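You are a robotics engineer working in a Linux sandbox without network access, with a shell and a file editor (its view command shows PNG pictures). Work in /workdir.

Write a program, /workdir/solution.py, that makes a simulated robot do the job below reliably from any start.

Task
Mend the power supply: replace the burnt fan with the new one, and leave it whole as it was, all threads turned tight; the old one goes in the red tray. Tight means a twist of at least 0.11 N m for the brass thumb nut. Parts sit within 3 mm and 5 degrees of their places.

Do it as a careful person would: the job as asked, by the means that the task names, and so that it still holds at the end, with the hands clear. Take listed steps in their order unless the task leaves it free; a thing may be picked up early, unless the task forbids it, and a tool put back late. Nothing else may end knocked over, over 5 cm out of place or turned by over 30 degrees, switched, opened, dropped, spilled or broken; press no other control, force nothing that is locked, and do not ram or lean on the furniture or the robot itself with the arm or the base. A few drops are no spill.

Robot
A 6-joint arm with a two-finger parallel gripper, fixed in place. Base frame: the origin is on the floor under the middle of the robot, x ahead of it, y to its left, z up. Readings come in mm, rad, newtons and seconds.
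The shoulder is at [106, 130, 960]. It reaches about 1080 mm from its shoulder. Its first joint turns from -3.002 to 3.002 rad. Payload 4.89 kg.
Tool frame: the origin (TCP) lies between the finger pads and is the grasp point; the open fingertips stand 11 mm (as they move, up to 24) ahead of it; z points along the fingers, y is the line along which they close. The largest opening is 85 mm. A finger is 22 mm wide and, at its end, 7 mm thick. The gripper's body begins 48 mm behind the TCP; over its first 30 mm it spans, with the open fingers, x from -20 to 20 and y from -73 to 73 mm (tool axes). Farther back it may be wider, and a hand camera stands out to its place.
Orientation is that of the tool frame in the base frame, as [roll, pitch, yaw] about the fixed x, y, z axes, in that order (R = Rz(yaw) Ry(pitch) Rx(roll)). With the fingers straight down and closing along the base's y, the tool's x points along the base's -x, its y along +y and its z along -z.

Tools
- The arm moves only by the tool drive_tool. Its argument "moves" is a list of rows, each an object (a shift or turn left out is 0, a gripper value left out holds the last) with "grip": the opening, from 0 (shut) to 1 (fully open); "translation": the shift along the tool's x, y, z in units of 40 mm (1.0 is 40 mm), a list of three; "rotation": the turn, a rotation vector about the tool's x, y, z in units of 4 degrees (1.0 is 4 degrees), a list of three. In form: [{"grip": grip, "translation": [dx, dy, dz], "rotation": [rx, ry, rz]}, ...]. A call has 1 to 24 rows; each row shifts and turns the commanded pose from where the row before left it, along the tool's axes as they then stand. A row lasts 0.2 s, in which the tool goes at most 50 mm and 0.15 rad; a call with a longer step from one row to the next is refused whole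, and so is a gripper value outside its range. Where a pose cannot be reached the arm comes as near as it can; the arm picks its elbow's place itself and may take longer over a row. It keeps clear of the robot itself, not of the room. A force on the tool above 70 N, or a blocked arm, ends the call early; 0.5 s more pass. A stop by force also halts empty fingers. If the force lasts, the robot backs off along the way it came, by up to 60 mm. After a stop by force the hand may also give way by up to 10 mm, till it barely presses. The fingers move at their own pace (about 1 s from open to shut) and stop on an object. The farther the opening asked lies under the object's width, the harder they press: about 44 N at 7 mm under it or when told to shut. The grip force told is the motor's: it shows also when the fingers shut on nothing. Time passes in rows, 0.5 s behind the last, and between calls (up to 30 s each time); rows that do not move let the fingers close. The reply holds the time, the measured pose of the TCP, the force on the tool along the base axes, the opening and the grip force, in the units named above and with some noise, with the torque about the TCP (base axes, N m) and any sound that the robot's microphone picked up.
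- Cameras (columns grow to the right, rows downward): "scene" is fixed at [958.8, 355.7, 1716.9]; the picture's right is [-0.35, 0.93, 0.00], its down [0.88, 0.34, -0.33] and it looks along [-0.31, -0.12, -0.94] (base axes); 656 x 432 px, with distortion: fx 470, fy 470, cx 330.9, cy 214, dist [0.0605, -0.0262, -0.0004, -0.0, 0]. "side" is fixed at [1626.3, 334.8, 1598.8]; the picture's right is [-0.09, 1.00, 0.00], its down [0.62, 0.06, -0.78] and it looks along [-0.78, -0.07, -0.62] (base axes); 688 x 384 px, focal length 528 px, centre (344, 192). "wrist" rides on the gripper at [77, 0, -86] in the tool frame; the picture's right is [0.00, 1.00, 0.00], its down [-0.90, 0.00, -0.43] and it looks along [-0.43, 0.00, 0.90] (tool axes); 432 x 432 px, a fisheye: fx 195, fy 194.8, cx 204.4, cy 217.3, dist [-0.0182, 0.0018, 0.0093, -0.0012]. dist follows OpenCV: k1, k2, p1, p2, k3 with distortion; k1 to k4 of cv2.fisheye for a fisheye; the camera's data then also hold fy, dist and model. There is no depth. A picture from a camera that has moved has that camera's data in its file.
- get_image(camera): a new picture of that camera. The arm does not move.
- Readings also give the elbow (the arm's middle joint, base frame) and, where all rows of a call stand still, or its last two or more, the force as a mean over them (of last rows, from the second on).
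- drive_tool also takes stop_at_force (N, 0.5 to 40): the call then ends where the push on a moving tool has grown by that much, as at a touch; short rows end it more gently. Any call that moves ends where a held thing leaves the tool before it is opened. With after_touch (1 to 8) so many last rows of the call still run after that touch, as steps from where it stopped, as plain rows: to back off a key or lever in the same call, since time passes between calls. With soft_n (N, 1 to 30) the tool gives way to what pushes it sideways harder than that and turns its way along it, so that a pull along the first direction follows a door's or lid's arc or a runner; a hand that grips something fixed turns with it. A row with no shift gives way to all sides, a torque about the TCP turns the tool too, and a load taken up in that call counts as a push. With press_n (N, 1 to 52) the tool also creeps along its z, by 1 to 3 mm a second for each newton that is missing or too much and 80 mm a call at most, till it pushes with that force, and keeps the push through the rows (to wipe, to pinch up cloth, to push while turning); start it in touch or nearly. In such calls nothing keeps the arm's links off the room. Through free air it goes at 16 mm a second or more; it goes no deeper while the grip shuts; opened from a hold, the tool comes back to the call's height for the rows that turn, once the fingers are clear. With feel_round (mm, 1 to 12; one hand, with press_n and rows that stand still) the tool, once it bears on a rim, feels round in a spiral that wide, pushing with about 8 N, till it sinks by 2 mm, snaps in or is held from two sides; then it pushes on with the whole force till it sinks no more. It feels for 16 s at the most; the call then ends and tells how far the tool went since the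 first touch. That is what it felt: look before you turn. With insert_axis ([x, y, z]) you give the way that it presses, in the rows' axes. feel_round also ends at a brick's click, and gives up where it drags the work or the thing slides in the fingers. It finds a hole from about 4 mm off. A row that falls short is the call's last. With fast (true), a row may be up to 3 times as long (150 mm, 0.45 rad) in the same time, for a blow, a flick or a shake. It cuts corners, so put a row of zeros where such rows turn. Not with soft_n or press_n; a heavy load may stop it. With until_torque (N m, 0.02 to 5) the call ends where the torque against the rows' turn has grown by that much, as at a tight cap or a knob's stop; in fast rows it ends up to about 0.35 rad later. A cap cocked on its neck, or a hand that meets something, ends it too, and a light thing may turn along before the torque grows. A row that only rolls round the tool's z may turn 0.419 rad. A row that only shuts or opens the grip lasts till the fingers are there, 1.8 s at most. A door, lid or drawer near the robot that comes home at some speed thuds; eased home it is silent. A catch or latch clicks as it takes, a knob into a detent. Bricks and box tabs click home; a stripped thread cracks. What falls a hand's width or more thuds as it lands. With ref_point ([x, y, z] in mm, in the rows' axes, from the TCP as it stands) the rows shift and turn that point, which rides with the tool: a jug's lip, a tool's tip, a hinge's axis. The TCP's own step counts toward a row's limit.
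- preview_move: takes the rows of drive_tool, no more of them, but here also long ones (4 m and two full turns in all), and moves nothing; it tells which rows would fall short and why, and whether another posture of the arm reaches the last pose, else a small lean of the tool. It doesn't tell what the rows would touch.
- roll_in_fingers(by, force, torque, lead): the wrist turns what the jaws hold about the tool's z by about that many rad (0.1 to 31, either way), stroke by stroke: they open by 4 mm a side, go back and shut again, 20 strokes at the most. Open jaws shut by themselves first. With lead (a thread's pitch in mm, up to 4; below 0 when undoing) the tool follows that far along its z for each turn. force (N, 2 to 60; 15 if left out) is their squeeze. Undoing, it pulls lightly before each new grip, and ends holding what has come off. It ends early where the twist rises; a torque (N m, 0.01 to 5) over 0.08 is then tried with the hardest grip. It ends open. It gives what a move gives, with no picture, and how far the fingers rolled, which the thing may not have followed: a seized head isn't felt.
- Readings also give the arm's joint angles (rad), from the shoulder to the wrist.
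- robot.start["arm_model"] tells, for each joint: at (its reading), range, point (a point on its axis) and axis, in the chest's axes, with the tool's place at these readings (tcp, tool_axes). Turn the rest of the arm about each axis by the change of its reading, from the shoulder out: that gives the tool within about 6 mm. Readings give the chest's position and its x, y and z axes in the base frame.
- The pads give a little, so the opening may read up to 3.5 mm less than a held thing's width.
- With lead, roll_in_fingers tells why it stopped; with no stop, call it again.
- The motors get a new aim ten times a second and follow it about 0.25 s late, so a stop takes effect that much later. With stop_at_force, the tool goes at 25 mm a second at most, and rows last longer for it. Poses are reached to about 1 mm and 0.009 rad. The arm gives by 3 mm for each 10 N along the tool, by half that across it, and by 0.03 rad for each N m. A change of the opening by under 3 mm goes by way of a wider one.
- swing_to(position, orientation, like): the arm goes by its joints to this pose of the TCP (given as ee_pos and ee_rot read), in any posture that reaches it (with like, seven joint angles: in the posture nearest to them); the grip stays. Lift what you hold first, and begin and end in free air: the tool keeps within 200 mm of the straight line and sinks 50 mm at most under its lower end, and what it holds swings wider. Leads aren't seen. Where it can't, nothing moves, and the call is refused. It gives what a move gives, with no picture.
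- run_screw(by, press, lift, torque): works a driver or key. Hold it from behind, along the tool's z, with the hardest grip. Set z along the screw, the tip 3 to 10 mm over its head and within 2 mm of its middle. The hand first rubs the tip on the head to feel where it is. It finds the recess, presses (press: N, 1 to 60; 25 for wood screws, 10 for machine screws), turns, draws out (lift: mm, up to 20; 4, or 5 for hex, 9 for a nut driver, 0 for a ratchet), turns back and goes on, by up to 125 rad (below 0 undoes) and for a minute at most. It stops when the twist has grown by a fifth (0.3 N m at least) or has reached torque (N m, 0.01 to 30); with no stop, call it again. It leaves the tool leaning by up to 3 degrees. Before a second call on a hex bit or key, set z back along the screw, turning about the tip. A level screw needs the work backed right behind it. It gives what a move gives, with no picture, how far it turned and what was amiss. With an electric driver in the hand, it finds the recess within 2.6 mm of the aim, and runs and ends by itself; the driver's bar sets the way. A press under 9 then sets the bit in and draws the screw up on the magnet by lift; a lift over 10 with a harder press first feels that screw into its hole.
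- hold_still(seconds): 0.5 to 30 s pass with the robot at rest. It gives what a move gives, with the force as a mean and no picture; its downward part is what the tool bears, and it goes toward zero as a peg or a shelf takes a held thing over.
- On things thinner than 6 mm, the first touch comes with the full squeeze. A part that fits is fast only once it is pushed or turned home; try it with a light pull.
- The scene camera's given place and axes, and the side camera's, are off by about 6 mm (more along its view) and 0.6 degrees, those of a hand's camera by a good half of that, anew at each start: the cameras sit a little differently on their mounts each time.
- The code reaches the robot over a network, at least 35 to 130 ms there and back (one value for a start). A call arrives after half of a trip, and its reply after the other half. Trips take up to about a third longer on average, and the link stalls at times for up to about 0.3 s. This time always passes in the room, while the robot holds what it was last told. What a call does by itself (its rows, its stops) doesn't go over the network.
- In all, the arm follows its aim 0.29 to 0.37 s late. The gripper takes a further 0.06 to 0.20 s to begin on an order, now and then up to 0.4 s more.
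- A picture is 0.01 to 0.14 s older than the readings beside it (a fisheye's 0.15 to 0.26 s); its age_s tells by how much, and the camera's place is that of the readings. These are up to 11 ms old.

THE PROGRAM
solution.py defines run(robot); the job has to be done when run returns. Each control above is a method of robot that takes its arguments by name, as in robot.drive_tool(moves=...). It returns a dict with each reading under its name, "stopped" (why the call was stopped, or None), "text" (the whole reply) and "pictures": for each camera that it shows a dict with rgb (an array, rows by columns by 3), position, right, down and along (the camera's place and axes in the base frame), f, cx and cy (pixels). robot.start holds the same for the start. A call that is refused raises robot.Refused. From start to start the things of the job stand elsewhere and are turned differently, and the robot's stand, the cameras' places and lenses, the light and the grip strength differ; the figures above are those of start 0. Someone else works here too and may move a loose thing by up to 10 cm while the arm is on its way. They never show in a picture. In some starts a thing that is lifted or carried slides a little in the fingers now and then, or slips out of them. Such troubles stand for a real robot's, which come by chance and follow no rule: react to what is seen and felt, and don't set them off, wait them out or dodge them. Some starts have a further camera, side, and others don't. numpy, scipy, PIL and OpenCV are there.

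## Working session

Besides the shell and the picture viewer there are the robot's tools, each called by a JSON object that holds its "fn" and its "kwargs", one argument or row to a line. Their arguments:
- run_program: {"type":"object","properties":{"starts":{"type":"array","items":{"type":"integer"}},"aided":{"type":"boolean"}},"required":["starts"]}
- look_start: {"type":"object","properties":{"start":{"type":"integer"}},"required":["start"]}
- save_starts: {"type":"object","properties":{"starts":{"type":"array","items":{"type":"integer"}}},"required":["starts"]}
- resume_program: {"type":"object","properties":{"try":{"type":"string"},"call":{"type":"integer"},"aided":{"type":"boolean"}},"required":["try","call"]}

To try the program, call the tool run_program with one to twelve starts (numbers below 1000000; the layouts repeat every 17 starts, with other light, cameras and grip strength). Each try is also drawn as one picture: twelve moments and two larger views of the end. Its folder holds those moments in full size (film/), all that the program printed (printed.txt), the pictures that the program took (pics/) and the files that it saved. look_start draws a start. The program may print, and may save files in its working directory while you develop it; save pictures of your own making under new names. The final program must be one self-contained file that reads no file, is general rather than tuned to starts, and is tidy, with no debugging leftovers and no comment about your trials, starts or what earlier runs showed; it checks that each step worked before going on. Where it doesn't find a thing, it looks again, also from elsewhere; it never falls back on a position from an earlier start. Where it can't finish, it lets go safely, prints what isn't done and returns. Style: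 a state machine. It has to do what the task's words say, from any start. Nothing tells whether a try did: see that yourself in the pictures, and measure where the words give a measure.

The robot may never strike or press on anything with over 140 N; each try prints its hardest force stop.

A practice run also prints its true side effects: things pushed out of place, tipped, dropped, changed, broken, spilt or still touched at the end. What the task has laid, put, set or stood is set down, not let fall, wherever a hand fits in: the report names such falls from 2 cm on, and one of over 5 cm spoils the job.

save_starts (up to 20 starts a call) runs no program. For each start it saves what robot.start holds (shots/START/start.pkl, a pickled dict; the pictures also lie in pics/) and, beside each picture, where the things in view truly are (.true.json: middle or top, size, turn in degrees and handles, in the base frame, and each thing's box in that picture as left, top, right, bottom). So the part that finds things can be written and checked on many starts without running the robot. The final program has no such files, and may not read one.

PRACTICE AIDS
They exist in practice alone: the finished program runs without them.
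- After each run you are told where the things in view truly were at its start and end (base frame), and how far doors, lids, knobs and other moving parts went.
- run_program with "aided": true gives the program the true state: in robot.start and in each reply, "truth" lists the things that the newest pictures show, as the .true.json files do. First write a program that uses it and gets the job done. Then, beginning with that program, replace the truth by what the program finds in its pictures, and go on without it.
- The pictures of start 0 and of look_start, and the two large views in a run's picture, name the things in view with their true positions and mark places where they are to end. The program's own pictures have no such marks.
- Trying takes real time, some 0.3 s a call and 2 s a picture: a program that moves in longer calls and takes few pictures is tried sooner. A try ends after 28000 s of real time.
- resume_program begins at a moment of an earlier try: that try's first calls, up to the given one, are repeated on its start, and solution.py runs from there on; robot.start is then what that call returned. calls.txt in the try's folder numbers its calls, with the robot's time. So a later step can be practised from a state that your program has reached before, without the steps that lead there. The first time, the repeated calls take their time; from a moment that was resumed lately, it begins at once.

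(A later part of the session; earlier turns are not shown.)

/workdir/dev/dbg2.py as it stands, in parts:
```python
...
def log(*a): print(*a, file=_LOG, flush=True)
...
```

```bash
cd /workdir && cat dev/p5_hand.py dev/p6_job.py
```

```text
# ---------------------------------------------------------------- handling the parts

SPARE_OPENING = 12.0    # how much wider than a part the fingers open


def finger_points(opening):
    """Points of the tool frame on the outside of the fingers and their links."""
    points = []
    for back, thickness, half_width in ((0, 7, 11), (12, 8, 11), (25, 9, 11), (40, 18, 14), (55, 31, 20)):
        points += [(x, side * (opening / 2 + y), finger_reach(opening) - back) for side in (1, -1)
                   for x in np.linspace(-half_width, half_width, 7) for y in (-SPARE_OPENING / 2, 0, thickness)]
    return np.array(points)


class Hand:
    """Takes, carries and fits one part at a time."""

    def __init__(self, arm, bench):
        self.arm, self.bench = arm, bench
        self.part = None    # what is held
        self.hold = None    # its top in the tool frame
        self.origin = None  # where it was taken from

    @property
    def foot(self):
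        return self.hold.at((0, 0, -self.part.height))

    def foot_height(self):
        return self.arm.tool.at(self.foot)[2] - self.bench.over_lid(0.0)

    def plan_grasp(self, part, yaw=None):
        """The grasp that leaves the fingers room, is well centred and lets the camera see well."""
        top, liked = part.top, self.bench.good_yaw(part.top.p)
        boxes = [box for box in self.bench.boxes(part) if box[0].p[2] > top.p[2] - part.height + 1]
        fingers = finger_points(part.width + SPARE_OPENING)
        if part.is_nut:
            yaws = [yaw] if yaw is not None else liked + np.arange(24) * np.pi / 12
        else:
            yaws = [top.facing(yaw).yaw] if yaw is not None else top.yaw + np.arange(4) * QUARTER
        options = []
        for angle in yaws:
            for offset in (0, 3, -3, 6, -6):
                grasp = Pose.downward(top.p + (finger_reach(part.width) - part.bite) * UP, angle)
                grasp.p += offset * grasp.R[:, 0]
                points = grasp.at(fingers)
                room = min([3.0] + [np.maximum(-inside(box, points), points[:, 2] - box[0].p[2]).min() for box in boxes])
                options.append((abs(offset) + abs(wrap(angle - liked)) - 4 * room, room, grasp))
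        for _, room, grasp in sorted(options, key=lambda option: option[0]):
            if room > 0 and self.arm.reaches(grasp):
                return grasp
        raise Setback(f"the fingers have no room at the {part.name}")

    def grasp(self, part):
        arm, bench = self.arm, self.bench
        if part in bench.stack:
            bench.check_stack()
            grasp = self.plan_grasp(part)
            arm.grip(part.width + SPARE_OPENING)
            bench.travel(grasp.raised(3))
        else:
            bench.find(part)
            grasp = self.plan_grasp(part)
            arm.grip(part.width + SPARE_OPENING)
            bench.travel(grasp.raised(part.bite + 18))
            if not bench.recognise(arm.look(), part, part.top, 5):
                raise Setback(f"the {part.name} has been moved")
            grasp = self.plan_grasp(part, grasp.yaw)
            arm.approach(grasp.raised(3))
        arm.move(grasp)
        arm.settle(grasp, np.array([0, 0, 15.0]), 0.3 if part.is_nut else 0.8)
        arm.grip(0)
        if abs(arm.width - part.width) > 2.5:
            arm.grip(part.width + SPARE_OPENING)
            raise Setback(f"the fingers did not get the {part.name}")
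        self.take_over(part, arm.tool.local(part.top.p))

    def take_over(self, part, place):
        """Records that a part is in the fingers, with its top at that place of the tool frame."""
        self.part, self.origin, self.hold = part, part.top, Pose.downward(place * (1, 0, 1), 0.0)
        part.known = False

    def forget(self):
        """Records that the fingers are empty."""
        if self.part:
            self.part.top = Pose.level((self.arm.tool @ self.hold).p, self.arm.tool.yaw)
        self.part = None

    def check(self, view):
        """Checks that the part is still held, and notes it if it has slid."""
        if self.arm.width < self.part.width - 4:
            raise Slipped(f"the {self.part.name} is no longer in the fingers")
        top = match_height(view, self.part.face, view.tool @ self.hold, HEIGHT if self.part.is_nut else IN_FINGERS)
        if top and np.linalg.norm(view.tool.local(top.p) - self.hold.p) > 1.0:
            self.hold = view.tool.inverse() @ top

    def lift(self):
        self.bench.rise()
        self.check(self.arm.look())

    def carry_over(self, top):
        """Carries the part over the place where its top is to be. Gives the view from there."""
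        target = Pose.downward(top.p, top.yaw + np.pi)
        target.p -= target.R @ self.hold.p
        target.p[2] = self.bench.over_lid(CLEAR_HEIGHT)
        self.bench.travel(self.arm.within_reach(target), 20)
        view = self.arm.look()
        self.check(view)
        return view

    def tool_for(self, top):
        """The tool's pose that brings the part's top there, with the camera on that pose's -x side."""
        return top @ Pose.level((0, 0, 0), np.pi) @ self.hold.inverse()

    def set_down(self, top):
        """Stands the part, which is over that place, with its top there."""
        arm, part = self.arm, self.part
        target = arm.within_reach(self.tool_for(top))
        target.p += top.p - target.at(self.hold.p)
        dip = part.width * np.sin((target @ self.hold).tilt) * 0.7
        arm.approach(target.raised(7 + dip))
        if not arm.lower(14 + dip):
            raise Setback(f"the {part.name} found nothing to stand on")
        self.release(top)

    def release(self, top):
        part = self.part
        self.arm.grip(part.width + SPARE_OPENING - 3)
        self.part = None
        self.bench.note(part, top)
        self.bench.rise()

    def put_over_studs(self):
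        """Lowers the part, which is over its home, till the studs are in its holes."""
        arm, part = self.arm, self.part
        home = self.bench.on_supply(part.home)
        target = self.tool_for(home.raised(STUD_HEIGHT + 2.5 + part.height - part.home[2]))
        arm.approach(target)
        arm.settle(target, self.foot)
        arm.lower(8, 0.5)
        if self.foot_height() > STUD_HEIGHT - 1.5:
            arm.drive([arm.row()] * 24, press_n=8, feel_round=3)
        if self.foot_height() > STUD_HEIGHT - 1.5:
            raise Setback(f"the {part.name} did not go on")

    def push_home(self):
        arm, part = self.arm, self.part
        for force in (6, 12):
            gap = self.foot_height() + part.height - part.home[2]
            if gap > 0.7:
                arm.lower(gap + 3, 1.5, force)
        if self.foot_height() + part.height - part.home[2] > 1.8:
            raise Setback(f"the {part.name} stuck on the studs")
        self.release(self.bench.on_supply(part.home))


# ---------------------------------------------------------------- the job

PITCH = 0.7
TIGHT, TWIST_AIM = 0.11, 0.16   # N m
TRIES = 6                       # for each state and part

# For the calibration: the hand's yaw from the robot's side, its lean, and its shift along y.
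CALIBRATION_VIEWS = [(1.4, 0.0, 0), (1.4, 0.3, 25), (0.0, -0.2, -25), (0.0, 0.3, 0), (-1.4, 0.25, 25), (-1.4, 0.0, -20)]


class State(Enum):
    SURVEY = auto()
    CALIBRATE = auto()
    CHOOSE = auto()
    UNSCREW = auto()
    PARK = auto()
    DISCARD = auto()
    FIT = auto()
    TIGHTEN = auto()
    INSPECT = auto()
    RECOVER = auto()
    GIVE_UP = auto()
    DONE = auto()


class Job:
    """The state machine. Each state is a method that gives the next one, and may be entered anew."""

    def __init__(self, robot):
        self.arm = Arm(robot)
        self.bench = Bench(self.arm)
        self.hand = Hand(self.arm, self.bench)
        self.goal = [self.bench.new_fan, self.bench.guard, *self.bench.nuts]
        self.part = None            # the one being worked on
        self.discarded = False
        self.twists = {}            # what the tight nuts have borne
        self.interrupted = None     # the state to go back to after RECOVER
        self.setbacks = Counter()

    def run(self):
        state = State.SURVEY
        while state is not State.DONE:
            try:
                state = getattr(self, state.name.lower())()
            except (Setback, ValueError) as setback:
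                state = self.after(state, setback)

    def after(self, state, setback):
        print(f"{state.name}: {setback}")
        if isinstance(setback, Slipped):
            self.hand.forget()
        if state is State.GIVE_UP:
            return State.DONE
        if state is not State.RECOVER:
            self.interrupted = state
        self.setbacks[self.interrupted, self.part] += 1
        return State.RECOVER if self.setbacks[self.interrupted, self.part] < TRIES else State.GIVE_UP

    def survey(self):
        """Finds the supply, which end of it has the fan, and the other things."""
        bench = self.bench
        view, middle = bench.overview()
        for thing in (bench.supply, bench.new_fan, bench.tray):
            for top in bench.sightings(view, thing, middle, 700)[:1]:
                thing.top, thing.known = top, thing is not bench.supply
        view = bench.find(bench.supply)
        ends = [bench.supply.top, bench.supply.top @ Pose.level((0, 0, 0), np.pi)]
        scores = [search(view, GUARD_FACE, (end @ SEAT_ON_LID).at(bench.guard.home), 8)[0][0] for end in ends]
        if max(scores) < 0.4:
            bench.supply.known = False
            raise Setback("no fan guard was seen on the supply")
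        bench.note(bench.supply, ends[np.argmax(scores)])
        return State.CALIBRATE

    def calibrate(self):
        """Measures how the hand camera sits, the supply's height, and which corners have the studs."""
        arm, bench = self.arm, self.bench
        guard, views, poses = bench.on_supply(bench.guard.home), [], []
        for aside, lean, shift in CALIBRATION_VIEWS:
            target = Pose.downward(guard.p, arm.bearing(guard.p) + np.pi + aside, lean).nudged((0, shift, -60, 0, 0, 0))
            arm.move(arm.within_reach(target))
            view = arm.look()
            pose = match(view, GUARD_FACE, guard, 14, LEVEL_ANY_HEIGHT)
            if pose:
                views.append(view)
                poses.append(pose)
        if len(views) < len(CALIBRATION_VIEWS) - 1:
            self.interrupted = State.SURVEY
            bench.find(bench.supply)
            raise Setback("the fan guard was seen too seldom")
        mount, guard, miss = calibrate(views, poses, GUARD_FACE, arm.mount)
        if miss > 0.42:
            bench.find(bench.supply)
            raise Setback("the views of the fan guard do not agree")
        arm.mount = mount
        bench.note(bench.supply, guard.raised(-bench.guard.home[2]) @ SEAT_ON_LID.inverse())
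        view = bench.locate_seat()
        if not view:
            raise Setback("the fan guard was lost from sight")
        scores = [agreement(view, bench.on_supply((*corner, 40)), NUT_FACE) for corner in CORNERS]
        side = 1 if scores[0] + scores[2] > scores[1] + scores[3] else -1
        for nut, end in zip(bench.nuts, (1, -1)):
            nut.home, nut.spot = (20 * end, 20 * end * side, 40), (-44, 22 * end * side, 12)
        return State.CHOOSE

    def choose(self):
        """Takes the supply apart from the top down, then builds it up again."""
        stack = self.bench.stack
        if self.bench.old_fan in stack[:-1]:
            self.part = stack[-1]
            return State.UNSCREW if self.part.is_nut else State.PARK
        if not self.discarded:
            self.part = self.bench.old_fan
            return State.DISCARD
        if len(stack) < len(self.goal):
            self.part = self.goal[len(stack)]
            return State.FIT
        return State.INSPECT

    def unscrew(self):
        """Undoes a nut; ends with it in the fingers."""
        arm, nut = self.arm, self.part
        self.hand.grasp(nut)
        place = self.hand.hold.p
        self.hand.part = None
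        stopped = arm.call("roll_in_fingers", by=-3.0, lead=-PITCH, force=45)
        for _ in range(6):
            stopped = stopped or arm.call("roll_in_fingers", by=-31.0, lead=-PITCH)
        if "come off" not in stopped and "nothing" not in stopped:
            raise Setback(f"the {nut.name} did not come off")
        self.bench.stack.remove(nut)
        if "come off" in stopped:
            self.hand.take_over(nut, place)
            self.hand.lift()
        return State.PARK

    def take(self, part):
        """Gets a part into the fingers and lifts it clear."""
        if self.hand.part is not part:
            self.hand.grasp(part)
            if part in self.bench.stack:
                self.bench.stack.remove(part)
            self.hand.lift()

    def carry_over_supply(self, point):
        """Carries the held part over a point of the supply, wherever that now is."""
        bench = self.bench
        if not bench.supply_is_there(self.hand.carry_over(bench.on_supply(point))):
            bench.find(bench.supply)
            raise Setback("the supply has been moved")

    def put_aside(self):
        """Stands the held part on its spot on the lid, or back where it was taken from."""
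        hand, bench = self.hand, self.bench
        if hand.part.spot:
            self.carry_over_supply(hand.part.spot)
            hand.set_down(bench.on_supply(hand.part.spot))
        else:
            top = hand.origin.facing(bench.good_yaw(hand.origin.p) + np.pi)
            hand.carry_over(top)
            hand.set_down(top)

    def park(self):
        """Stands a nut or the guard on the lid, to wait there."""
        bench, part = self.bench, self.part
        if not part.known or part in bench.stack or not self.is_parked(part):
            self.take(part)
            self.put_aside()
        bench.find(part)
        if not self.is_parked(part):
            raise Setback(f"the {part.name} does not stand where it was put")
        return State.CHOOSE

    def is_parked(self, part):
        return np.linalg.norm(part.top.p - self.bench.on_supply(part.spot).p) < 5

    def discard(self):
        """Lays the burnt fan in the red tray."""
        bench, fan = self.bench, self.bench.old_fan
        bench.find(bench.tray)
        self.take(fan)
        if not bench.recognise(self.hand.carry_over(self.place_in_tray()), bench.tray, bench.tray.top, 110):
            raise Setback("the red tray has been moved")
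        if np.linalg.norm((self.arm.tool.p - bench.tray.top.p)[:2]) > 10:
            self.hand.carry_over(self.place_in_tray())
        self.hand.set_down(self.place_in_tray())
        if not self.is_in_tray():
            raise Setback("the burnt fan is not in the red tray")
        self.discarded = True
        return State.CHOOSE

    def place_in_tray(self):
        tray = self.bench.tray.top
        return tray.raised(2.0).facing(self.arm.bearing(tray.p))

    def is_in_tray(self):
        bench = self.bench
        view = bench.find(bench.tray)
        bench.old_fan.known = bench.recognise(view, bench.old_fan, self.place_in_tray(), 25)
        return bench.old_fan.known

    def fit(self):
        """Puts the new fan, the guard or a nut on the studs."""
        hand, bench, part = self.hand, self.bench, self.part
        bench.locate_seat()
        self.take(part)
        if part.is_nut and abs(hand.hold.p[0]) > 1.2:
            raise Setback(f"the {part.name} is held off its middle")
        self.carry_over_supply(part.home)
        hand.put_over_studs()
        if part.is_nut:
            bench.stack.append(part)
            return State.TIGHTEN
        hand.push_home()
        bench.stack.append(part)
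        if not bench.locate_seat():
            bench.stack.remove(part)
            raise Setback(f"the {part.name} does not sit on its place")
        return State.CHOOSE

    def tighten(self):
        """Runs a nut down and tries it with the hardest grip."""
        arm, bench, nut = self.arm, self.bench, self.part
        if self.hand.part is not nut:
            self.hand.grasp(nut)
        self.hand.forget()
        stopped = ""
        for _ in range(6):
            stopped = stopped or arm.call("roll_in_fingers", by=31.0, lead=PITCH, torque=TWIST_AIM)
        if "nothing" in stopped:
            bench.stack.remove(nut)
            return State.FIT
        twist = self.try_nut()
        bench.check_stack()
        if nut.top.p[2] > bench.on_supply(nut.home).p[2] + 2:
            self.setbacks[State.TIGHTEN, nut] += 1
            return State.UNSCREW if self.setbacks[State.TIGHTEN, nut] < TRIES else State.GIVE_UP
        if twist < TIGHT + 0.02:
            raise Setback(f"the {nut.name} bore only {twist:.2f} N m")
        self.twists[nut] = twist
        return State.CHOOSE

    def try_nut(self):
        """Turns the nut between the open fingers on in small steps. Gives the twist it bore twice running."""
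        arm = self.arm
        arm.grip(0)
        last = borne = 0.0
        for _ in range(12):
            arm.drive([arm.row(rotation=0.04 * UP)])
            twist = arm.reading["wrist_torque"][2]
            borne, last = max(borne, min(twist, last)), twist
            if borne >= TWIST_AIM:
                break
        arm.grip(self.part.width + SPARE_OPENING)
        return borne

    def inspect(self):
        """Looks over the finished work, and takes the hand away."""
        self.discarded = self.is_in_tray()
        if not self.discarded:
            return State.CHOOSE
        self.bench.check_stack()
        self.withdraw()
        print("Done; the nuts bore " + " and ".join(f"{twist:.2f}" for twist in self.twists.values()) + " N m.")
        return State.DONE

    def withdraw(self):
        self.bench.rise()
        self.arm.move(self.arm.within_reach(Pose.downward((*self.arm.tool.p[:2], self.bench.over_lid(FAR_LOOK)), self.arm.tool.yaw)))

    def recover(self):
        """Frees the hand, so that the interrupted state can begin again with a new look."""
        hand = self.hand
        if hand.part in self.bench.stack or not hand.part:
            hand.forget()
            self.arm.grip(max(self.arm.width, 27))
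        elif hand.part is not self.bench.old_fan:
            hand.lift()
            self.put_aside()
        self.bench.rise()
        return self.interrupted

    def give_up(self):
        """Says what is not done, sets down what is held, and takes the hand away."""
        bench = self.bench
        missing = [] if self.discarded else ["the burnt fan is not in the red tray"]
        missing += [f"the {part.name} is not fitted" for part in self.goal if part not in bench.stack]
        missing += [f"the {nut.name} is not known to be tight" for nut in bench.nuts if nut not in self.twists]
        print("Not done: " + "; ".join(missing or ["the last check"]) + ".")
        if self.hand.part:
            self.arm.lower(self.arm.tool.p[2] - bench.level, 2.0)
            self.arm.grip(self.hand.part.width + SPARE_OPENING)
        self.withdraw()
        return State.DONE


def run(robot):
    Job(robot).run()
```

```bash
cd /workdir && cat dev/dbg2.py dev/rep.sh dev/t2.py build.sh; ls runs | tail -20; ls runs/013_start1
```

```text
import pickle, traceback
np.set_printoptions(precision=2, suppress=True, linewidth=200)
_LOG = open('log.txt', 'w'); _N = [0]
def log(*a): print(*a, file=_LOG, flush=True)
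_call = Arm.call
def _logged(self, control, **arguments):
    try: return _call(self, control, **arguments)
    finally:
        r = self.reading
        log('  .', r['time'], control[:5], len(arguments.get('moves', [])), {k: v for k, v in arguments.items() if k != 'moves'}, r['ee_pos'], r['ee_rot'], 'F', r['ft_force'], 'Tz', r['wrist_torque'][2], 'w', r['width'], r['grasp_force'], 'j7', r['joint angles'][-1], (r['stopped'] or '').split('; the comm')[0][:200], ' | '.join(l for l in r['text'].split('\n') if not l.startswith(('time', 'ee_', 'ft_', 'wrist_t', 'width', 'grasp_f', 'joint', 'elbow', 'chest', 'stopped', 'mean force'))))
Arm.call = _logged
def _look(self):
    self.drive([self.row()])
    tool = self.tool
    rep = self.robot.get_image(camera='wrist')
    self.truth = rep.get('truth', [])
    view = View(rep['pictures']['wrist'], tool @ self.mount, tool)
    log('  # shot', _N[0], [(t['name'][:5], t['centre'], t['yaw'], t['tilt']) for t in self.truth if 'centre' in t and any(n in t['name'] for n in ('fan', 'thumb', 'power sup'))]); _N[0] += 1
    pickle.dump((self.reading['time'], rep['pictures']['wrist'], (tool.p, tool.R), (self.mount.p, self.mount.R), self.truth, self.width), open('shots.pkl', 'ab'))
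    return view
Arm.look = _look
_NAMES = {id(v): k for k, v in list(globals().items()) if isinstance(v, Outline)}
_search, _fit, _calibrate = search, fit, calibrate
def search(view, outline, middle, reach, count=1, yaw=None):
    r = _search(view, outline, middle, reach, count, yaw)
    log('    search', _NAMES[id(outline)], reach, [(round(float(a), 2), p.p.round(0).tolist()) for a, p in r]); return r
def fit(view, pose, outline, freedoms=LEVEL):
    p, q = _fit(view, pose, outline, freedoms)
    log('    fit', _NAMES[id(outline)], freedoms, p.p, round(np.degrees(p.yaw), 1), 'tilt', round(np.degrees(p.tilt), 1), 'share', round(q, 2), 'tool', view.tool.local(p.p) if view.tool else ''); return p, q
def calibrate(views, poses, outline, mount):
    r = _calibrate(views, poses, outline, mount)
    log('CALIB', len(views), mount.local(r[0].p), np.degrees(turn_between(mount.R, r[0].R)), r[1].p, round(r[2], 3)); return r
def _wrap_state(name):
    f = getattr(Job, name)
    def g(self):
        log('STATE', name, self.part and self.part.name, self.arm.reading['time'])
        try: return f(self)
        except Exception as e:
            log('SETBACK', name, self.part and self.part.name, self.arm.reading['time'], repr(e), [l.name for l in traceback.extract_tb(e.__traceback__)][1:]); raise
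        finally: pickle.dump({k: v for k, v in _snapshot(self).items()}, open('states.pkl', 'ab'))
    setattr(Job, name, g)
def _snapshot(job):
    b = job.bench; P = lambda p: p and (p.p, p.R)
    return dict(time=job.arm.reading['time'], model=job.arm.model, mount=P(job.arm.mount), vantage=P(b.vantage), things={t.name: (P(t.top), t.known, getattr(t, 'home', None), getattr(t, 'spot', None)) for t in (b.supply, b.tray, *b.parts)}, stack=[p.name for p in b.stack], part=job.part and job.part.name, discarded=job.discarded, held=job.hand.part and job.hand.part.name, hold=P(job.hand.hold), origin=P(job.hand.origin))
for _s in State:
    if _s is not State.DONE: _wrap_state(_s.name.lower())
#!/bin/sh
# rep.sh run-number: short report of each start
cd /workdir; for d in $(ls -d runs/$1_start* | sort -t t -k3 -n); do echo "== $d: $(grep -E '^CALIB' $d/log.txt | cut -c1-110) | $(tail -1 $d/printed.txt | cut -c1-150)"; grep -E "^SETBACK" $d/log.txt | cut -c9-200; done
import pickle, time
exec(open('dev/p1_head.py').read()+open('dev/p2_vision.py').read())
np.set_printoptions(precision=2,suppress=True,linewidth=200)
def draw(v,p,o,h=30,ch=None):
    u=np.arange(-h,h,h/200); X,Y=np.meshgrid(u,-u)
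    im=v.colours(p.at(np.dstack([X,Y,0*X])))
    im=im[:,:,::-1] if ch is None else np.dstack([im@o.channel]*3)
    im=np.clip(im*250/np.percentile(im,99),0,255).astype(np.uint8).copy()
    rays,cl=trace(v,p,o,0.6*o.reach)
    eye,d=p.local(v.camera.p),rays@v.camera.R.T@p.R
    hits=eye-d*((eye[2]-o.points[:,2:])/d[:,2:])
    for q,hh,c in zip(o.points,hits,cl):
        cv2.circle(im,(int((q[0]+h)*200/h),int((h-q[1])*200/h)),1,(0,255,0),-1)
        if c>0.3: cv2.circle(im,(int((hh[0]+h)*200/h),int((h-hh[1])*200/h)),1,(0,0,255),-1)
    e=np.sum((hits-o.points)*o.normals,1)
    print('swell',np.array([np.median(e[(o.groups==g)&(cl>0.3)]) for g in np.unique(o.groups)]),'clear',np.array([np.mean(cl[o.groups==g]>0.3) for g in np.unique(o.groups)]))
    return im

NOM=Pose([77,0,-86],Rotation.from_matrix(np.array([[0,1,0],[-0.9032,0,-0.4293],[-0.4293,0,0.9032]]).T).as_matrix())
def toolof(l): return Pose(l['ee_pos'],Rotation.from_euler('xyz',l['ee_rot']).as_matrix())
def mk(e,mount): return View(e[1]['pictures']['wrist'],toolof(e[2])@mount,toolof(e[2]))
def shots(run):
    f=open(f'runs/{run}/shots.pkl','rb'); out=[]
    while True:
        try: t,pic,tool,mount,truth,w=pickle.load(f)
        except EOFError: return out
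        v=View(pic,Pose(*tool)@Pose(*mount),Pose(*tool)); v.t,v.truth,v.w=t,truth,w; out.append(v)
def grid(ims,cols,name='v/a.png',scale=1):
    ims=list(ims)
    while len(ims)%cols: ims.append(ims[0]*0)
    cv2.imwrite(name,cv2.resize(np.vstack([np.hstack(ims[r:r+cols]) for r in range(0,len(ims),cols)]),None,fx=scale,fy=scale,interpolation=cv2.INTER_AREA if scale<1 else cv2.INTER_CUBIC))
def raw(v,label=''):
    im=v.data['rgb'][:,:,::-1].copy(); cv2.putText(im,f'{label} t{v.t:.0f}',(4,14),0,0.5,(0,255,255),1); return im
import warnings; warnings.simplefilter('ignore')
#!/bin/sh
# build.sh [extra files]: final parts, then any development files
cd /workdir; cat dev/p1_head.py dev/p2_vision.py dev/p3_arm.py dev/p4_bench.py dev/p5_hand.py dev/p6_job.py "$@" > solution.py; python3 -m py_compile solution.py
007_start7
007_start8
007_start9
008_start0
009_start0
010_start0
011_start0
012_start0
013_start1
013_start14
013_start15
013_start16
013_start2
013_start3
013_start4
013_start5
013_start6
013_start7
013_start8
013_start9
calls.txt
film
film.png
log.txt
pics
printed.txt
shots.pkl
solution.py
states.pkl
```

```bash
cd /workdir && sh dev/rep.sh 013
```

```text
== runs/013_start1: CALIB 6 [-2.41 -0.58 -3.43] [ 0.09  0.12 -0.02] [744.75 488.4  826.08] 0.264 | Not done: the burnt fan is not in the red tray; the new fan is not fitted; the outer thumb nut is not fitted; the inner thumb nut is not fitted; the o
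park outer thumb nut 557.7 Setback('the outer thumb nut was not found') ['park', 'find']
park outer thumb nut 660.6 Setback('the outer thumb nut was not found') ['park', 'find']
park outer thumb nut 763.7 Setback('the outer thumb nut was not found') ['park', 'find']
park outer thumb nut 866.9 Setback('the outer thumb nut was not found') ['park', 'find']
park outer thumb nut 969.2 Setback('the outer thumb nut was not found') ['park', 'find']
park outer thumb nut 1072.8 Setback('the outer thumb nut was not found') ['park', 'find']
== runs/013_start2: CALIB 6 [ 1.52 -1.68  4.24] [-0.03  0.09  0.4 ] [688.83 492.75 824.92] 0.264 | Not done: the burnt fan is not in the red tray; the new fan is not fitted; the outer thumb nut is not fitted; the inner thumb nut is not fitted; the o
park outer thumb nut 588.0 Setback('the outer thumb nut was not found') ['park', 'find']
park outer thumb nut 681.7 Setback('the outer thumb nut was not found') ['park', 'find']
park outer thumb nut 697.0 Setback('the outer thumb nut does not stand where it was put') ['park']
park outer thumb nut 705.9 Setback('the outer thumb nut has been moved') ['park', 'take', 'grasp']
park outer thumb nut 718.7 Setback('the outer thumb nut has been moved') ['park', 'take', 'grasp']
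park outer thumb nut 731.6 Setback('the outer thumb nut has been moved') ['park', 'take', 'grasp']
== runs/013_start3: CALIB 6 [0.59 0.64 3.35] [ 0.08  0.06 -0.24] [627.52 545.09 825.37] 0.245 | Not done: the burnt fan is not in the red tray; the new fan is not fitted; the fan guard is not fitted; the outer thumb nut is not fitted; the inner t
park fan guard 480.8 Setback('the supply has been moved') ['park', 'put_aside', 'carry_over_supply']
recover fan guard 490.7 Setback('the supply has been moved') ['recover', 'put_aside', 'carry_over_supply']
recover fan guard 500.7 Setback('the supply has been moved') ['recover', 'put_aside', 'carry_over_supply']
recover fan guard 510.9 Setback('the supply has been moved') ['recover', 'put_aside', 'carry_over_supply']
recover fan guard 520.7 Setback('the supply has been moved') ['recover', 'put_aside', 'carry_over_supply']
recover fan guard 530.8 Setback('the supply has been moved') ['recover', 'put_aside', 'carry_over_supply']
== runs/013_start4: CALIB 6 [1.62 0.45 4.56] [ 0.03  0.04 -0.22] [710.47 511.94 825.87] 0.251 | Done; the nuts bore 0.16 and 0.17 N m.
== runs/013_start5: CALIB 6 [-2.92  1.79  0.89] [-0.16  0.01 -0.06] [604.38 512.29 825.94] 0.255 | Done; the nuts bore 0.16 and 0.19 N m.
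park outer thumb nut 478.0 Setback('the outer thumb nut does not stand where it was put') ['park']
park outer thumb nut 487.8 Setback('the outer thumb nut has been moved') ['park', 'take', 'grasp']
fit new fan 678.9 Setback('the supply has been moved') ['fit', 'carry_over_supply']
fit inner thumb nut 1060.5 Setback('the inner thumb nut has been moved') ['fit', 'take', 'grasp']
fit inner thumb nut 1073.2 Setback('the inner thumb nut has been moved') ['fit', 'take', 'grasp']
== runs/013_start6: CALIB 5 [-0.91  0.57 -2.27] [ 0.14 -0.05  0.15] [ 881.57 -119.88  826.05] 0.272 | Not done: the inner thumb nut is not fitted; the inner thumb nut is not known to be tight.
park fan guard 495.1 Setback('the supply has been moved') ['park', 'put_aside', 'carry_over_supply']
fit inner thumb nut 878.1 Setback('the inner thumb nut has been moved') ['fit', 'take', 'grasp']
fit inner thumb nut 891.8 Setback('the inner thumb nut has been moved') ['fit', 'take', 'grasp']
fit inner thumb nut 905.8 Setback('the inner thumb nut has been moved') ['fit', 'take', 'grasp']
fit inner thumb nut 919.4 Setback('the inner thumb nut has been moved') ['fit', 'take', 'grasp']
fit inner thumb nut 933.1 Setback('the inner thumb nut has been moved') ['fit', 'take', 'grasp']
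fit inner thumb nut 947.1 Setback('the inner thumb nut has been moved') ['fit', 'take', 'grasp']
== runs/013_start7: CALIB 6 [-0.74  1.31  2.27] [-0.07 -0.05 -0.15] [616.27 535.83 826.56] 0.256 | Not done: the new fan is not fitted; the fan guard is not fitted; the outer thumb nut is not fitted; the inner thumb nut is not fitted; the outer thum
fit new fan 547.2 Setback('something was in the way') ['fit', 'put_over_studs', 'approach']
fit new fan 599.8 Setback('the supply has been moved') ['fit', 'carry_over_supply']
fit new fan 657.5 Setback('the supply has been moved') ['fit', 'carry_over_supply']
fit new fan 706.2 Slipped('the part slipped out of the fingers') ['fit', 'take', 'lift', 'rise', 'shift', 'drive', '_logged', 'call']
fit new fan 749.5 Setback('the supply has been moved') ['fit', 'carry_over_supply']
recover new fan 755.5 Slipped('the part slipped out of the fingers') ['recover', 'put_aside', 'carry_over', 'travel', 'move', 'drive', '_logged', 'call']
== runs/013_start8: CALIB 6 [2.48 2.19 1.74] [0.13 0.1  0.39] [730.96 396.37 825.59] 0.254 | Done; the nuts bore 0.15 and 0.19 N m.
== runs/013_start9: CALIB 6 [ 2.66 -1.36 -5.9 ] [ 0.13  0.21 -0.01] [579.07 491.41 825.83] 0.242 | Not done: the burnt fan is not in the red tray; the new fan is not fitted; the fan guard is not fitted; the outer thumb nut is not fitted; the inner t
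park fan guard 516.4 Setback('the supply has been moved') ['park', 'put_aside', 'carry_over_supply']
recover fan guard 527.0 Setback('the supply has been moved') ['recover', 'put_aside', 'carry_over_supply']
recover fan guard 537.7 Setback('the supply has been moved') ['recover', 'put_aside', 'carry_over_supply']
recover fan guard 548.4 Setback('the supply has been moved') ['recover', 'put_aside', 'carry_over_supply']
recover fan guard 559.0 Setback('the supply has been moved') ['recover', 'put_aside', 'carry_over_supply']
recover fan guard 569.7 Setback('the supply has been moved') ['recover', 'put_aside', 'carry_over_supply']
== runs/013_start14: CALIB 6 [-1.73 -4.35 -5.67] [ 0.17 -0.03 -0.47] [678.25 492.4  826.34] 0.281 | Not done: the inner thumb nut is not fitted; the inner thumb nut is not known to be tight.
fit outer thumb nut 708.5 Setback('the outer thumb nut has been moved') ['fit', 'take', 'grasp']
fit outer thumb nut 722.8 Setback('the outer thumb nut has been moved') ['fit', 'take', 'grasp']
fit outer thumb nut 737.4 Setback('the outer thumb nut has been moved') ['fit', 'take', 'grasp']
fit outer thumb nut 752.0 Setback('the outer thumb nut has been moved') ['fit', 'take', 'grasp']
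fit inner thumb nut 1005.9 Setback('the fingers did not get the inner thumb nut') ['fit', 'take', 'grasp']
fit inner thumb nut 1040.7 Setback('the fingers did not get the inner thumb nut') ['fit', 'take', 'grasp']
fit inner thumb nut 1065.6 Setback('the fingers did not get the inner thumb nut') ['fit', 'take', 'grasp']
fit inner thumb nut 1081.2 Setback('the inner thumb nut has been moved') ['fit', 'take', 'grasp']
fit inner thumb nut 1109.7 Setback('the fingers did not get the inner thumb nut') ['fit', 'take', 'grasp']
fit inner thumb nut 1138.3 Setback('the fingers did not get the inner thumb nut') ['fit', 'take', 'grasp']
== runs/013_start15:  | Not done: the burnt fan is not in the red tray; the new fan is not fitted; the outer thumb nut is not known to be tight; the inner thumb nut is not kn
calibrate None 34.1 Setback('the fan guard was seen too seldom') ['calibrate']
recover None 34.1 Setback('drive_tool was refused: 1.0035294117647058 is not a number from 0 to 1') ['recover', 'grip', 'drive', '_logged', 'call']
recover None 34.1 Setback('drive_tool was refused: 1.0035294117647058 is not a number from 0 to 1') ['recover', 'grip', 'drive', '_logged', 'call']
recover None 34.1 Setback('drive_tool was refused: 1.0035294117647058 is not a number from 0 to 1') ['recover', 'grip', 'drive', '_logged', 'call']
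recover None 34.1 Setback('drive_tool was refused: 1.0035294117647058 is not a number from 0 to 1') ['recover', 'grip', 'drive', '_logged', 'call']
recover None 34.1 Setback('drive_tool was refused: 1.0035294117647058 is not a number from 0 to 1') ['recover', 'grip', 'drive', '_logged', 'call']
== runs/013_start16: CALIB 6 [ 0.46 -0.92  2.68] [0.21 0.07 0.02] [743.52 500.06 826.44] 0.254 | Done; the nuts bore 0.21 and 0.18 N m.
```

```bash
cd /workdir && grep -vE "^  \." runs/013_start1/log.txt | cut -c1-260 | sed -n 25,90p
```

```text
  # shot 6 [('power', [717.0, 519.0, 791.0], -48.0, 0), ('new f', [497.0, 603.0, 760.0], -44.0, 0), ('blue ', [745.0, 488.0, 822.0], -48.0, 0), ('brass', [717.0, 490.0, 832.0], -48.0, 0), ('brass', [773.0, 487.0, 832.0], -48.0, 0), ('burnt', [745.0, 488.0, 808
    search GUARD_FACE 14 [(0.62, [747.0, 490.0, 826.0])]
    fit GUARD_FACE [0, 1, 2, 5] [748.44 487.34 823.37] -47.6 tilt 0.0 share 0.59 tool [ -4.28 -24.9   64.64]
  # shot 7 [('power', [717.0, 519.0, 791.0], -48.0, 0), ('new f', [497.0, 603.0, 760.0], -44.0, 0), ('blue ', [745.0, 488.0, 822.0], -48.0, 0), ('brass', [717.0, 490.0, 832.0], -48.0, 0), ('brass', [773.0, 487.0, 832.0], -48.0, 0), ('burnt', [745.0, 488.0, 808
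    search GUARD_FACE 14 [(0.67, [747.0, 489.0, 826.0])]
    fit GUARD_FACE [0, 1, 2, 5] [747.36 488.61 824.43] -47.1 tilt 0.0 share 0.65 tool [-3.15 20.35 61.68]
CALIB 6 [-2.41 -0.58 -3.43] [ 0.09  0.12 -0.02] [744.75 488.4  826.08] 0.264
  # shot 8 [('power', [717.0, 519.0, 791.0], -48.0, 0), ('new f', [497.0, 603.0, 760.0], -44.0, 0), ('blue ', [745.0, 488.0, 822.0], -48.0, 0), ('brass', [717.0, 490.0, 832.0], -48.0, 0), ('brass', [773.0, 487.0, 832.0], -48.0, 0), ('burnt', [745.0, 488.0, 808
    search LID_EDGE 110 [(0.77, [724.0, 508.0, 798.0])]
    search GUARD_FACE 11 [(0.67, [745.0, 488.0, 826.0])]
    fit GUARD_FACE [0, 1, 5] [744.94 488.39 826.08] -47.3 tilt 0.0 share 0.64 tool [-0.38 -0.05 43.92]
STATE choose None 33.5
STATE unscrew inner thumb nut 33.5
  # shot 9 [('power', [717.0, 519.0, 791.0], -48.0, 0), ('new f', [497.0, 603.0, 760.0], -44.0, 0), ('blue ', [745.0, 488.0, 822.0], -48.0, 0), ('brass', [717.0, 490.0, 832.0], -48.0, 0), ('brass', [773.0, 487.0, 832.0], -48.0, 0), ('burnt', [745.0, 488.0, 808
    search LID_EDGE 110 [(0.76, [725.0, 508.0, 798.0])]
    search GUARD_FACE 11 [(0.65, [745.0, 488.0, 826.0])]
    fit GUARD_FACE [0, 1, 5] [744.95 488.35 826.08] -47.4 tilt 0.0 share 0.64 tool [-0.43 -0.03 43.92]
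    fit NUT_FACE [2] [773.21 487.16 838.21] -47.4 tilt 0.0 share 0.66 tool [-20.37  20.03  31.78]
    fit NUT_FACE [2] [716.69 489.53 837.98] -47.4 tilt 0.0 share 0.64 tool [ 19.5  -20.1   32.03]
  # shot 10 [('power', [717.0, 519.0, 791.0], -48.0, 0), ('new f', [497.0, 603.0, 760.0], -44.0, 0), ('blue ', [745.0, 488.0, 822.0], -48.0, 0), ('brass', [717.0, 490.0, 849.0], -6.0, 1), ('brass', [773.0, 487.0, 832.0], -48.0, 0), ('burnt', [745.0, 488.0, 808
    fit NUT_FACE [2] [716.22 489.76 854.8 ] -5.8 tilt 0.8 share 0.77 tool [-0.38 -0.01 15.4 ]
STATE park inner thumb nut 232.7
  # shot 11 [('power', [717.0, 519.0, 791.0], -48.0, 0), ('new f', [497.0, 603.0, 760.0], -44.0, 0), ('blue ', [745.0, 488.0, 822.0], -48.0, 0), ('brass', [699.0, 506.0, 849.0], 133.0, 1), ('brass', [773.0, 487.0, 832.0], -48.0, 0), ('burnt', [745.0, 488.0, 80
    fit NUT_FACE [2] [699.27 505.22 854.32] 132.7 tilt 0.0 share 0.45 tool [-0.39 -0.   15.58]
    search LID_EDGE 110 [(0.73, [722.0, 517.0, 798.0])]
  # shot 12 [('power', [717.0, 519.0, 791.0], -48.0, 0), ('new f', [497.0, 603.0, 760.0], -44.0, 0), ('blue ', [745.0, 488.0, 822.0], -48.0, 0), ('brass', [698.0, 507.0, 804.0], 133.0, 0), ('brass', [773.0, 487.0, 832.0], -48.0, 0), ('burnt', [745.0, 488.0, 80
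    search NUT_FACE 32 [(0.7, [698.0, 508.0, 810.0])]
    fit NUT_FACE [0, 1, 5] [698.12 507.66 810.08] -48.1 tilt 0.0 share 0.58 tool [ 1.4   0.61 59.62]
STATE choose inner thumb nut 251.8
STATE unscrew outer thumb nut 251.8
  # shot 13 [('power', [717.0, 519.0, 791.0], -48.0, 0), ('new f', [497.0, 603.0, 760.0], -44.0, 0), ('blue ', [745.0, 488.0, 822.0], -48.0, 0), ('brass', [698.0, 507.0, 804.0], 133.0, 0), ('brass', [773.0, 487.0, 832.0], -48.0, 0), ('burnt', [745.0, 488.0, 80
    search LID_EDGE 110 [(0.76, [725.0, 508.0, 798.0])]
    search GUARD_FACE 11 [(0.74, [745.0, 488.0, 826.0])]
    fit GUARD_FACE [0, 1, 5] [744.88 488.2  826.08] -47.4 tilt 0.0 share 0.65 tool [-0.75  0.39 44.72]
    fit NUT_FACE [2] [773.14 487.03 838.59] -47.4 tilt 0.0 share 0.67 tool [-20.63  20.51  32.2 ]
  # shot 14 [('power', [717.0, 519.0, 791.0], -48.0, 0), ('new f', [497.0, 603.0, 760.0], -44.0, 0), ('blue ', [745.0, 488.0, 822.0], -48.0, 0), ('brass', [698.0, 507.0, 804.0], 133.0, 0), ('brass', [773.0, 487.0, 846.0], -5.0, 0), ('burnt', [745.0, 488.0, 808
    fit NUT_FACE [2] [772.82 486.83 851.9 ] -5.2 tilt 0.3 share 0.8 tool [-0.07 -0.01 17.1 ]
STATE park outer thumb nut 442.8
  # shot 15 [('power', [717.0, 519.0, 791.0], -48.0, 0), ('new f', [497.0, 603.0, 760.0], -44.0, 0), ('blue ', [745.0, 488.0, 822.0], -48.0, 0), ('brass', [698.0, 507.0, 804.0], 133.0, 0), ('brass', [732.0, 536.0, 847.0], 132.0, 0), ('burnt', [745.0, 488.0, 80
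    fit NUT_FACE [2] [731.96 535.76 852.33] 132.5 tilt 0.1 share 0.45 tool [-0.07 -0.01 17.27]
    search LID_EDGE 110 [(0.75, [722.0, 514.0, 798.0])]
  # shot 16 [('power', [717.0, 519.0, 791.0], -48.0, 0), ('new f', [497.0, 603.0, 760.0], -44.0, 0), ('blue ', [745.0, 488.0, 822.0], -48.0, 0), ('brass', [698.0, 507.0, 804.0], 133.0, 0), ('brass', [730.0, 535.0, 804.0], 133.0, 0), ('burnt', [745.0, 488.0, 80
    search NUT_FACE 32 [(0.84, [699.0, 507.0, 810.0])]
    fit NUT_FACE [0, 1, 5] [698.54 507.2  810.08] -48.1 tilt 0.0 share 0.64 tool [  0.93 -43.45  59.84]
  # shot 17 [('power', [717.0, 519.0, 791.0], -48.0, 0), ('new f', [497.0, 603.0, 760.0], -44.0, 0), ('blue ', [745.0, 488.0, 822.0], -48.0, 0), ('brass', [698.0, 507.0, 804.0], 133.0, 0), ('brass', [730.0, 535.0, 804.0], 133.0, 0), ('burnt', [745.0, 488.0, 80
    search NUT_FACE 170 [(0.83, [702.0, 488.0, 762.0]), (0.8, [741.0, 522.0, 762.0]), (0.54, [710.0, 578.0, 762.0])]
    search NUT_FACE 170 [(0.85, [698.0, 506.0, 810.0]), (0.83, [730.0, 534.0, 810.0]), (0.57, [704.0, 581.0, 810.0])]
    search NUT_FACE 170 [(0.83, [696.0, 514.0, 830.0]), (0.81, [725.0, 539.0, 830.0]), (0.54, [702.0, 582.0, 830.0])]
    search NUT_FACE 170 [(0.84, [700.0, 496.0, 782.0]), (0.81, [736.0, 527.0, 782.0]), (0.57, [707.0, 579.0, 782.0])]
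    search NUT_FACE 170 [(0.81, [695.0, 517.0, 838.0]), (0.79, [724.0, 541.0, 838.0]), (0.53, [700.0, 582.0, 838.0])]
  # shot 18 [('power', [717.0, 519.0, 791.0], -48.0, 0), ('new f', [497.0, 603.0, 760.0], -44.0, 0), ('blue ', [745.0, 488.0, 822.0], -48.0, 0), ('brass', [698.0, 507.0, 804.0], 133.0, 0), ('brass', [730.0, 535.0, 804.0], 133.0, 0), ('burnt', [745.0, 488.0, 80
    search NUT_FACE 32 [(0.86, [698.0, 507.0, 810.0])]
    fit NUT_FACE [0, 1, 5] [698.36 507.26 810.08] -48.1 tilt 0.0 share 0.66 tool [  2.13 -42.11  60.1 ]
    search NUT_FACE 700 [(0.78, [742.0, 532.0, 762.0]), (0.76, [709.0, 502.0, 762.0]), (0.73, [186.0, 357.0, 762.0])]
    search NUT_FACE 700 [(0.77, [730.0, 533.0, 810.0]), (0.76, [202.0, 367.0, 810.0]), (0.74, [699.0, 506.0, 810.0])]
    search NUT_FACE 700 [(0.77, [725.0, 534.0, 830.0]), (0.75, [209.0, 372.0, 830.0]), (0.74, [694.0, 507.0, 830.0])]
    search NUT_FACE 700 [(0.77, [737.0, 532.0, 782.0]), (0.75, [704.0, 504.0, 782.0]), (0.74, [193.0, 361.0, 782.0])]
    search NUT_FACE 700 [(0.77, [211.0, 373.0, 838.0]), (0.76, [723.0, 534.0, 838.0]), (0.75, [693.0, 507.0, 838.0])]
  # shot 19 [('power', [717.0, 519.0, 791.0], -48.0, 0), ('new f', [497.0, 603.0, 760.0], -44.0, 0), ('blue ', [745.0, 488.0, 822.0], -48.0, 0), ('brass', [698.0, 507.0, 804.0], 133.0, 0), ('brass', [730.0, 535.0, 804.0], 133.0, 0), ('burnt', [745.0, 488.0, 80
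    search NUT_FACE 32 [(0.85, [699.0, 507.0, 810.0])]
    fit NUT_FACE [0, 1, 5] [698.32 507.41 810.08] -48.1 tilt 0.0 share 0.69 tool [  3.26 -42.3   60.38]
  # shot 20 [('power', [717.0, 519.0, 791.0], -48.0, 0), ('new f', [497.0, 603.0, 760.0], -44.0, 0), ('blue ', [745.0, 488.0, 822.0], -48.0, 0), ('brass', [698.0, 507.0, 804.0], 133.0, 0), ('brass', [730.0, 535.0, 804.0], 133.0, 0), ('burnt', [745.0, 488.0, 80
    search NUT_FACE 32 [(0.14, [218.0, 372.0, 762.0])]
    fit NUT_FACE [0, 1, 5] [217.51 372.25 762.08] -48.1 tilt 0.0 share 0.0 tool [-23.74 -27.   110.76]
  # shot 21 [('power', [717.0, 519.0, 791.0], -48.0, 0), ('new f', [497.0, 603.0, 760.0], -44.0, 0), ('blue ', [745.0, 488.0, 822.0], -48.0, 0), ('brass', [698.0, 507.0, 804.0], 133.0, 0), ('brass', [730.0, 535.0, 804.0], 133.0, 0), ('burnt', [745.0, 488.0, 80
    search NUT_FACE 32 [(0.85, [699.0, 506.0, 810.0])]
```

```bash
cd /workdir && cat > dev/show.sh <<'E'
#!/bin/sh
# show.sh run from-pattern count : log lines without calls
grep -vE "^  \." /workdir/runs/$1/log.txt | sed -E "s/\('(power|new f|blue |burnt)'[^)]*\),? ?//g" | grep -B${4:-8} -A${3:-2} -m${5:-1} -E "$2" | cut -c1-220
E
chmod +x dev/show.sh; for s in 2 5 6 14; do echo == $s; dev/show.sh 013_start$s "SETBACK.*has been moved.*grasp" 1 9 1; done; echo; dev/show.sh 013_start14 "SETBACK.*did not get" 1 12 1
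```

```text
== 2
SETBACK park outer thumb nut 697.0 Setback('the outer thumb nut does not stand where it was put') ['park']
STATE recover outer thumb nut 697.0
STATE park outer thumb nut 697.9
  # shot 49 [('brass', [643.0, 509.0, 804.0], -44.0, 0), ('brass', [675.0, 539.0, 804.0], 136.0, 0), ]
    search NUT_FACE 32 [(0.62, [566.0, 674.0, 761.0])]
    fit NUT_FACE [0, 1, 5] [566.89 674.28 760.92] -44.7 tilt 0.0 share 0.33 tool [ -0.17   0.79 108.58]
  # shot 50 [('brass', [643.0, 509.0, 804.0], -44.0, 0), ('brass', [675.0, 539.0, 804.0], 136.0, 0), ]
    search NUT_FACE 5 [(0.49, [567.0, 676.0, 761.0])]
    fit NUT_FACE [0, 1, 5] [567.01 677.15 760.92] -44.7 tilt 0.0 share 0.39 tool [ 3.81 -0.47 41.38]
SETBACK park outer thumb nut 705.9 Setback('the outer thumb nut has been moved') ['park', 'take', 'grasp']
STATE recover outer thumb nut 705.9
== 5
SETBACK park outer thumb nut 478.0 Setback('the outer thumb nut does not stand where it was put') ['park']
STATE recover outer thumb nut 478.0
STATE park outer thumb nut 479.5
  # shot 22 [('brass', [559.0, 531.0, 804.0], 131.0, 0), ('brass', [594.0, 559.0, 804.0], 130.0, 0), ]
    search NUT_FACE 32 [(0.66, [547.0, 719.0, 762.0])]
    fit NUT_FACE [0, 1, 5] [546.92 718.4  761.94] -48.1 tilt 0.0 share 0.41 tool [  0.43  -0.89 108.86]
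  # shot 23 [('brass', [559.0, 531.0, 804.0], 131.0, 0), ('brass', [594.0, 559.0, 804.0], 130.0, 0), ]
    search NUT_FACE 5 [(0.56, [546.0, 720.0, 762.0])]
    fit NUT_FACE [0, 1, 5] [546.46 721.27 761.94] -48.1 tilt 0.0 share 0.39 tool [ 0.09  1.37 42.36]
SETBACK park outer thumb nut 487.8 Setback('the outer thumb nut has been moved') ['park', 'take', 'grasp']
STATE recover outer thumb nut 487.8
== 6
    search LID_EDGE 110 [(0.74, [906.0, -90.0, 798.0])]
    search GUARD_FACE 11 [(0.66, [882.0, -120.0, 826.0])]
    fit GUARD_FACE [0, 1, 5] [ 881.71 -120.06  826.05] -128.7 tilt 0.0 share 0.7 tool [-0.13  0.44 43.85]
  # shot 48 [('brass', [891.0, -72.0, 804.0], 51.0, 0), ('brass', [884.0, -148.0, 832.0], 9.0, 0), ]
    search NUT_FACE 32 [(0.83, [891.0, -71.0, 810.0])]
    fit NUT_FACE [0, 1, 5] [891.09 -71.73 810.05] -127.2 tilt 0.0 share 0.52 tool [-1.18 -0.86 60.26]
  # shot 49 [('brass', [891.0, -72.0, 804.0], 51.0, 0), ('brass', [884.0, -148.0, 832.0], 9.0, 0), ]
    search NUT_FACE 5 [(0.57, [892.0, -71.0, 810.0])]
    fit NUT_FACE [0, 1, 5] [891.93 -70.8  810.05] -67.2 tilt 0.0 share 0.31 tool [ 1.28 -0.02 41.55]
SETBACK fit inner thumb nut 878.1 Setback('the inner thumb nut has been moved') ['fit', 'take', 'grasp']
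STATE recover inner thumb nut 878.1
== 14
    search LID_EDGE 110 [(0.77, [654.0, 505.0, 798.0])]
    search GUARD_FACE 11 [(0.74, [679.0, 492.0, 826.0])]
    fit GUARD_FACE [0, 1, 5] [678.83 492.48 826.34] -28.0 tilt 0.0 share 0.67 tool [ 0.41 -0.16 44.56]
  # shot 39 [('brass', [629.0, 493.0, 804.0], 153.0, 0), ('brass', [649.0, 532.0, 804.0], 152.0, 0), ]
    search NUT_FACE 32 [(0.74, [649.0, 532.0, 810.0])]
    fit NUT_FACE [0, 1, 5] [649.19 531.79 810.34] -27.5 tilt 0.0 share 0.66 tool [-1.72 -1.98 58.55]
  # shot 40 [('brass', [629.0, 493.0, 804.0], 153.0, 0), ('brass', [649.0, 532.0, 804.0], 152.0, 0), ]
    search NUT_FACE 5 [(0.6, [648.0, 532.0, 810.0])]
    fit NUT_FACE [0, 1, 5] [648.59 532.16 810.34] -6.2 tilt 0.0 share 0.39 tool [ 2.98  0.5  42.35]
SETBACK fit outer thumb nut 708.5 Setback('the outer thumb nut has been moved') ['fit', 'take', 'grasp']
STATE recover outer thumb nut 708.5

  # shot 58 [('brass', [631.0, 494.0, 804.0], 154.0, 0), ('brass', [705.0, 498.0, 832.0], 58.0, 0), ]
    search NUT_FACE 170 [(0.74, [646.0, 487.0, 762.0]), (0.73, [762.0, 485.0, 762.0]), (0.54, [618.0, 568.0, 762.0])]
    search NUT_FACE 170 [(0.83, [726.0, 493.0, 810.0]), (0.77, [631.0, 494.0, 810.0]), (0.57, [607.0, 562.0, 810.0])]
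    search NUT_FACE 170 [(0.79, [744.0, 489.0, 786.0]), (0.77, [639.0, 491.0, 786.0]), (0.57, [612.0, 565.0, 786.0])]
    search NUT_FACE 170 [(0.85, [711.0, 497.0, 830.0]), (0.74, [624.0, 498.0, 830.0]), (0.6, [673.0, 507.0, 830.0])]
    search NUT_FACE 170 [(0.85, [705.0, 498.0, 838.0]), (0.73, [622.0, 499.0, 838.0]), (0.61, [669.0, 508.0, 838.0])]
  # shot 59 [('brass', [631.0, 494.0, 804.0], 154.0, 0), ('brass', [705.0, 498.0, 832.0], 58.0, 0), ]
    search NUT_FACE 32 [(0.78, [717.0, 491.0, 810.0])]
    fit NUT_FACE [0, 1, 5] [717.02 490.69 810.34] 99.5 tilt 0.0 share 0.47 tool [10.71 -5.64 58.9 ]
  # shot 60 [('brass', [631.0, 494.0, 804.0], 154.0, 0), ('brass', [705.0, 498.0, 832.0], 58.0, 0), ]
    search NUT_FACE 5 [(0.68, [720.0, 490.0, 810.0])]
    fit NUT_FACE [0, 1, 5] [720.24 489.69 810.34] 21.5 tilt 0.0 share 0.39 tool [ 2.56 -0.06 43.47]
SETBACK fit inner thumb nut 1005.9 Setback('the fingers did not get the inner thumb nut') ['fit', 'take', 'grasp']
STATE recover inner thumb nut 1005.9
```

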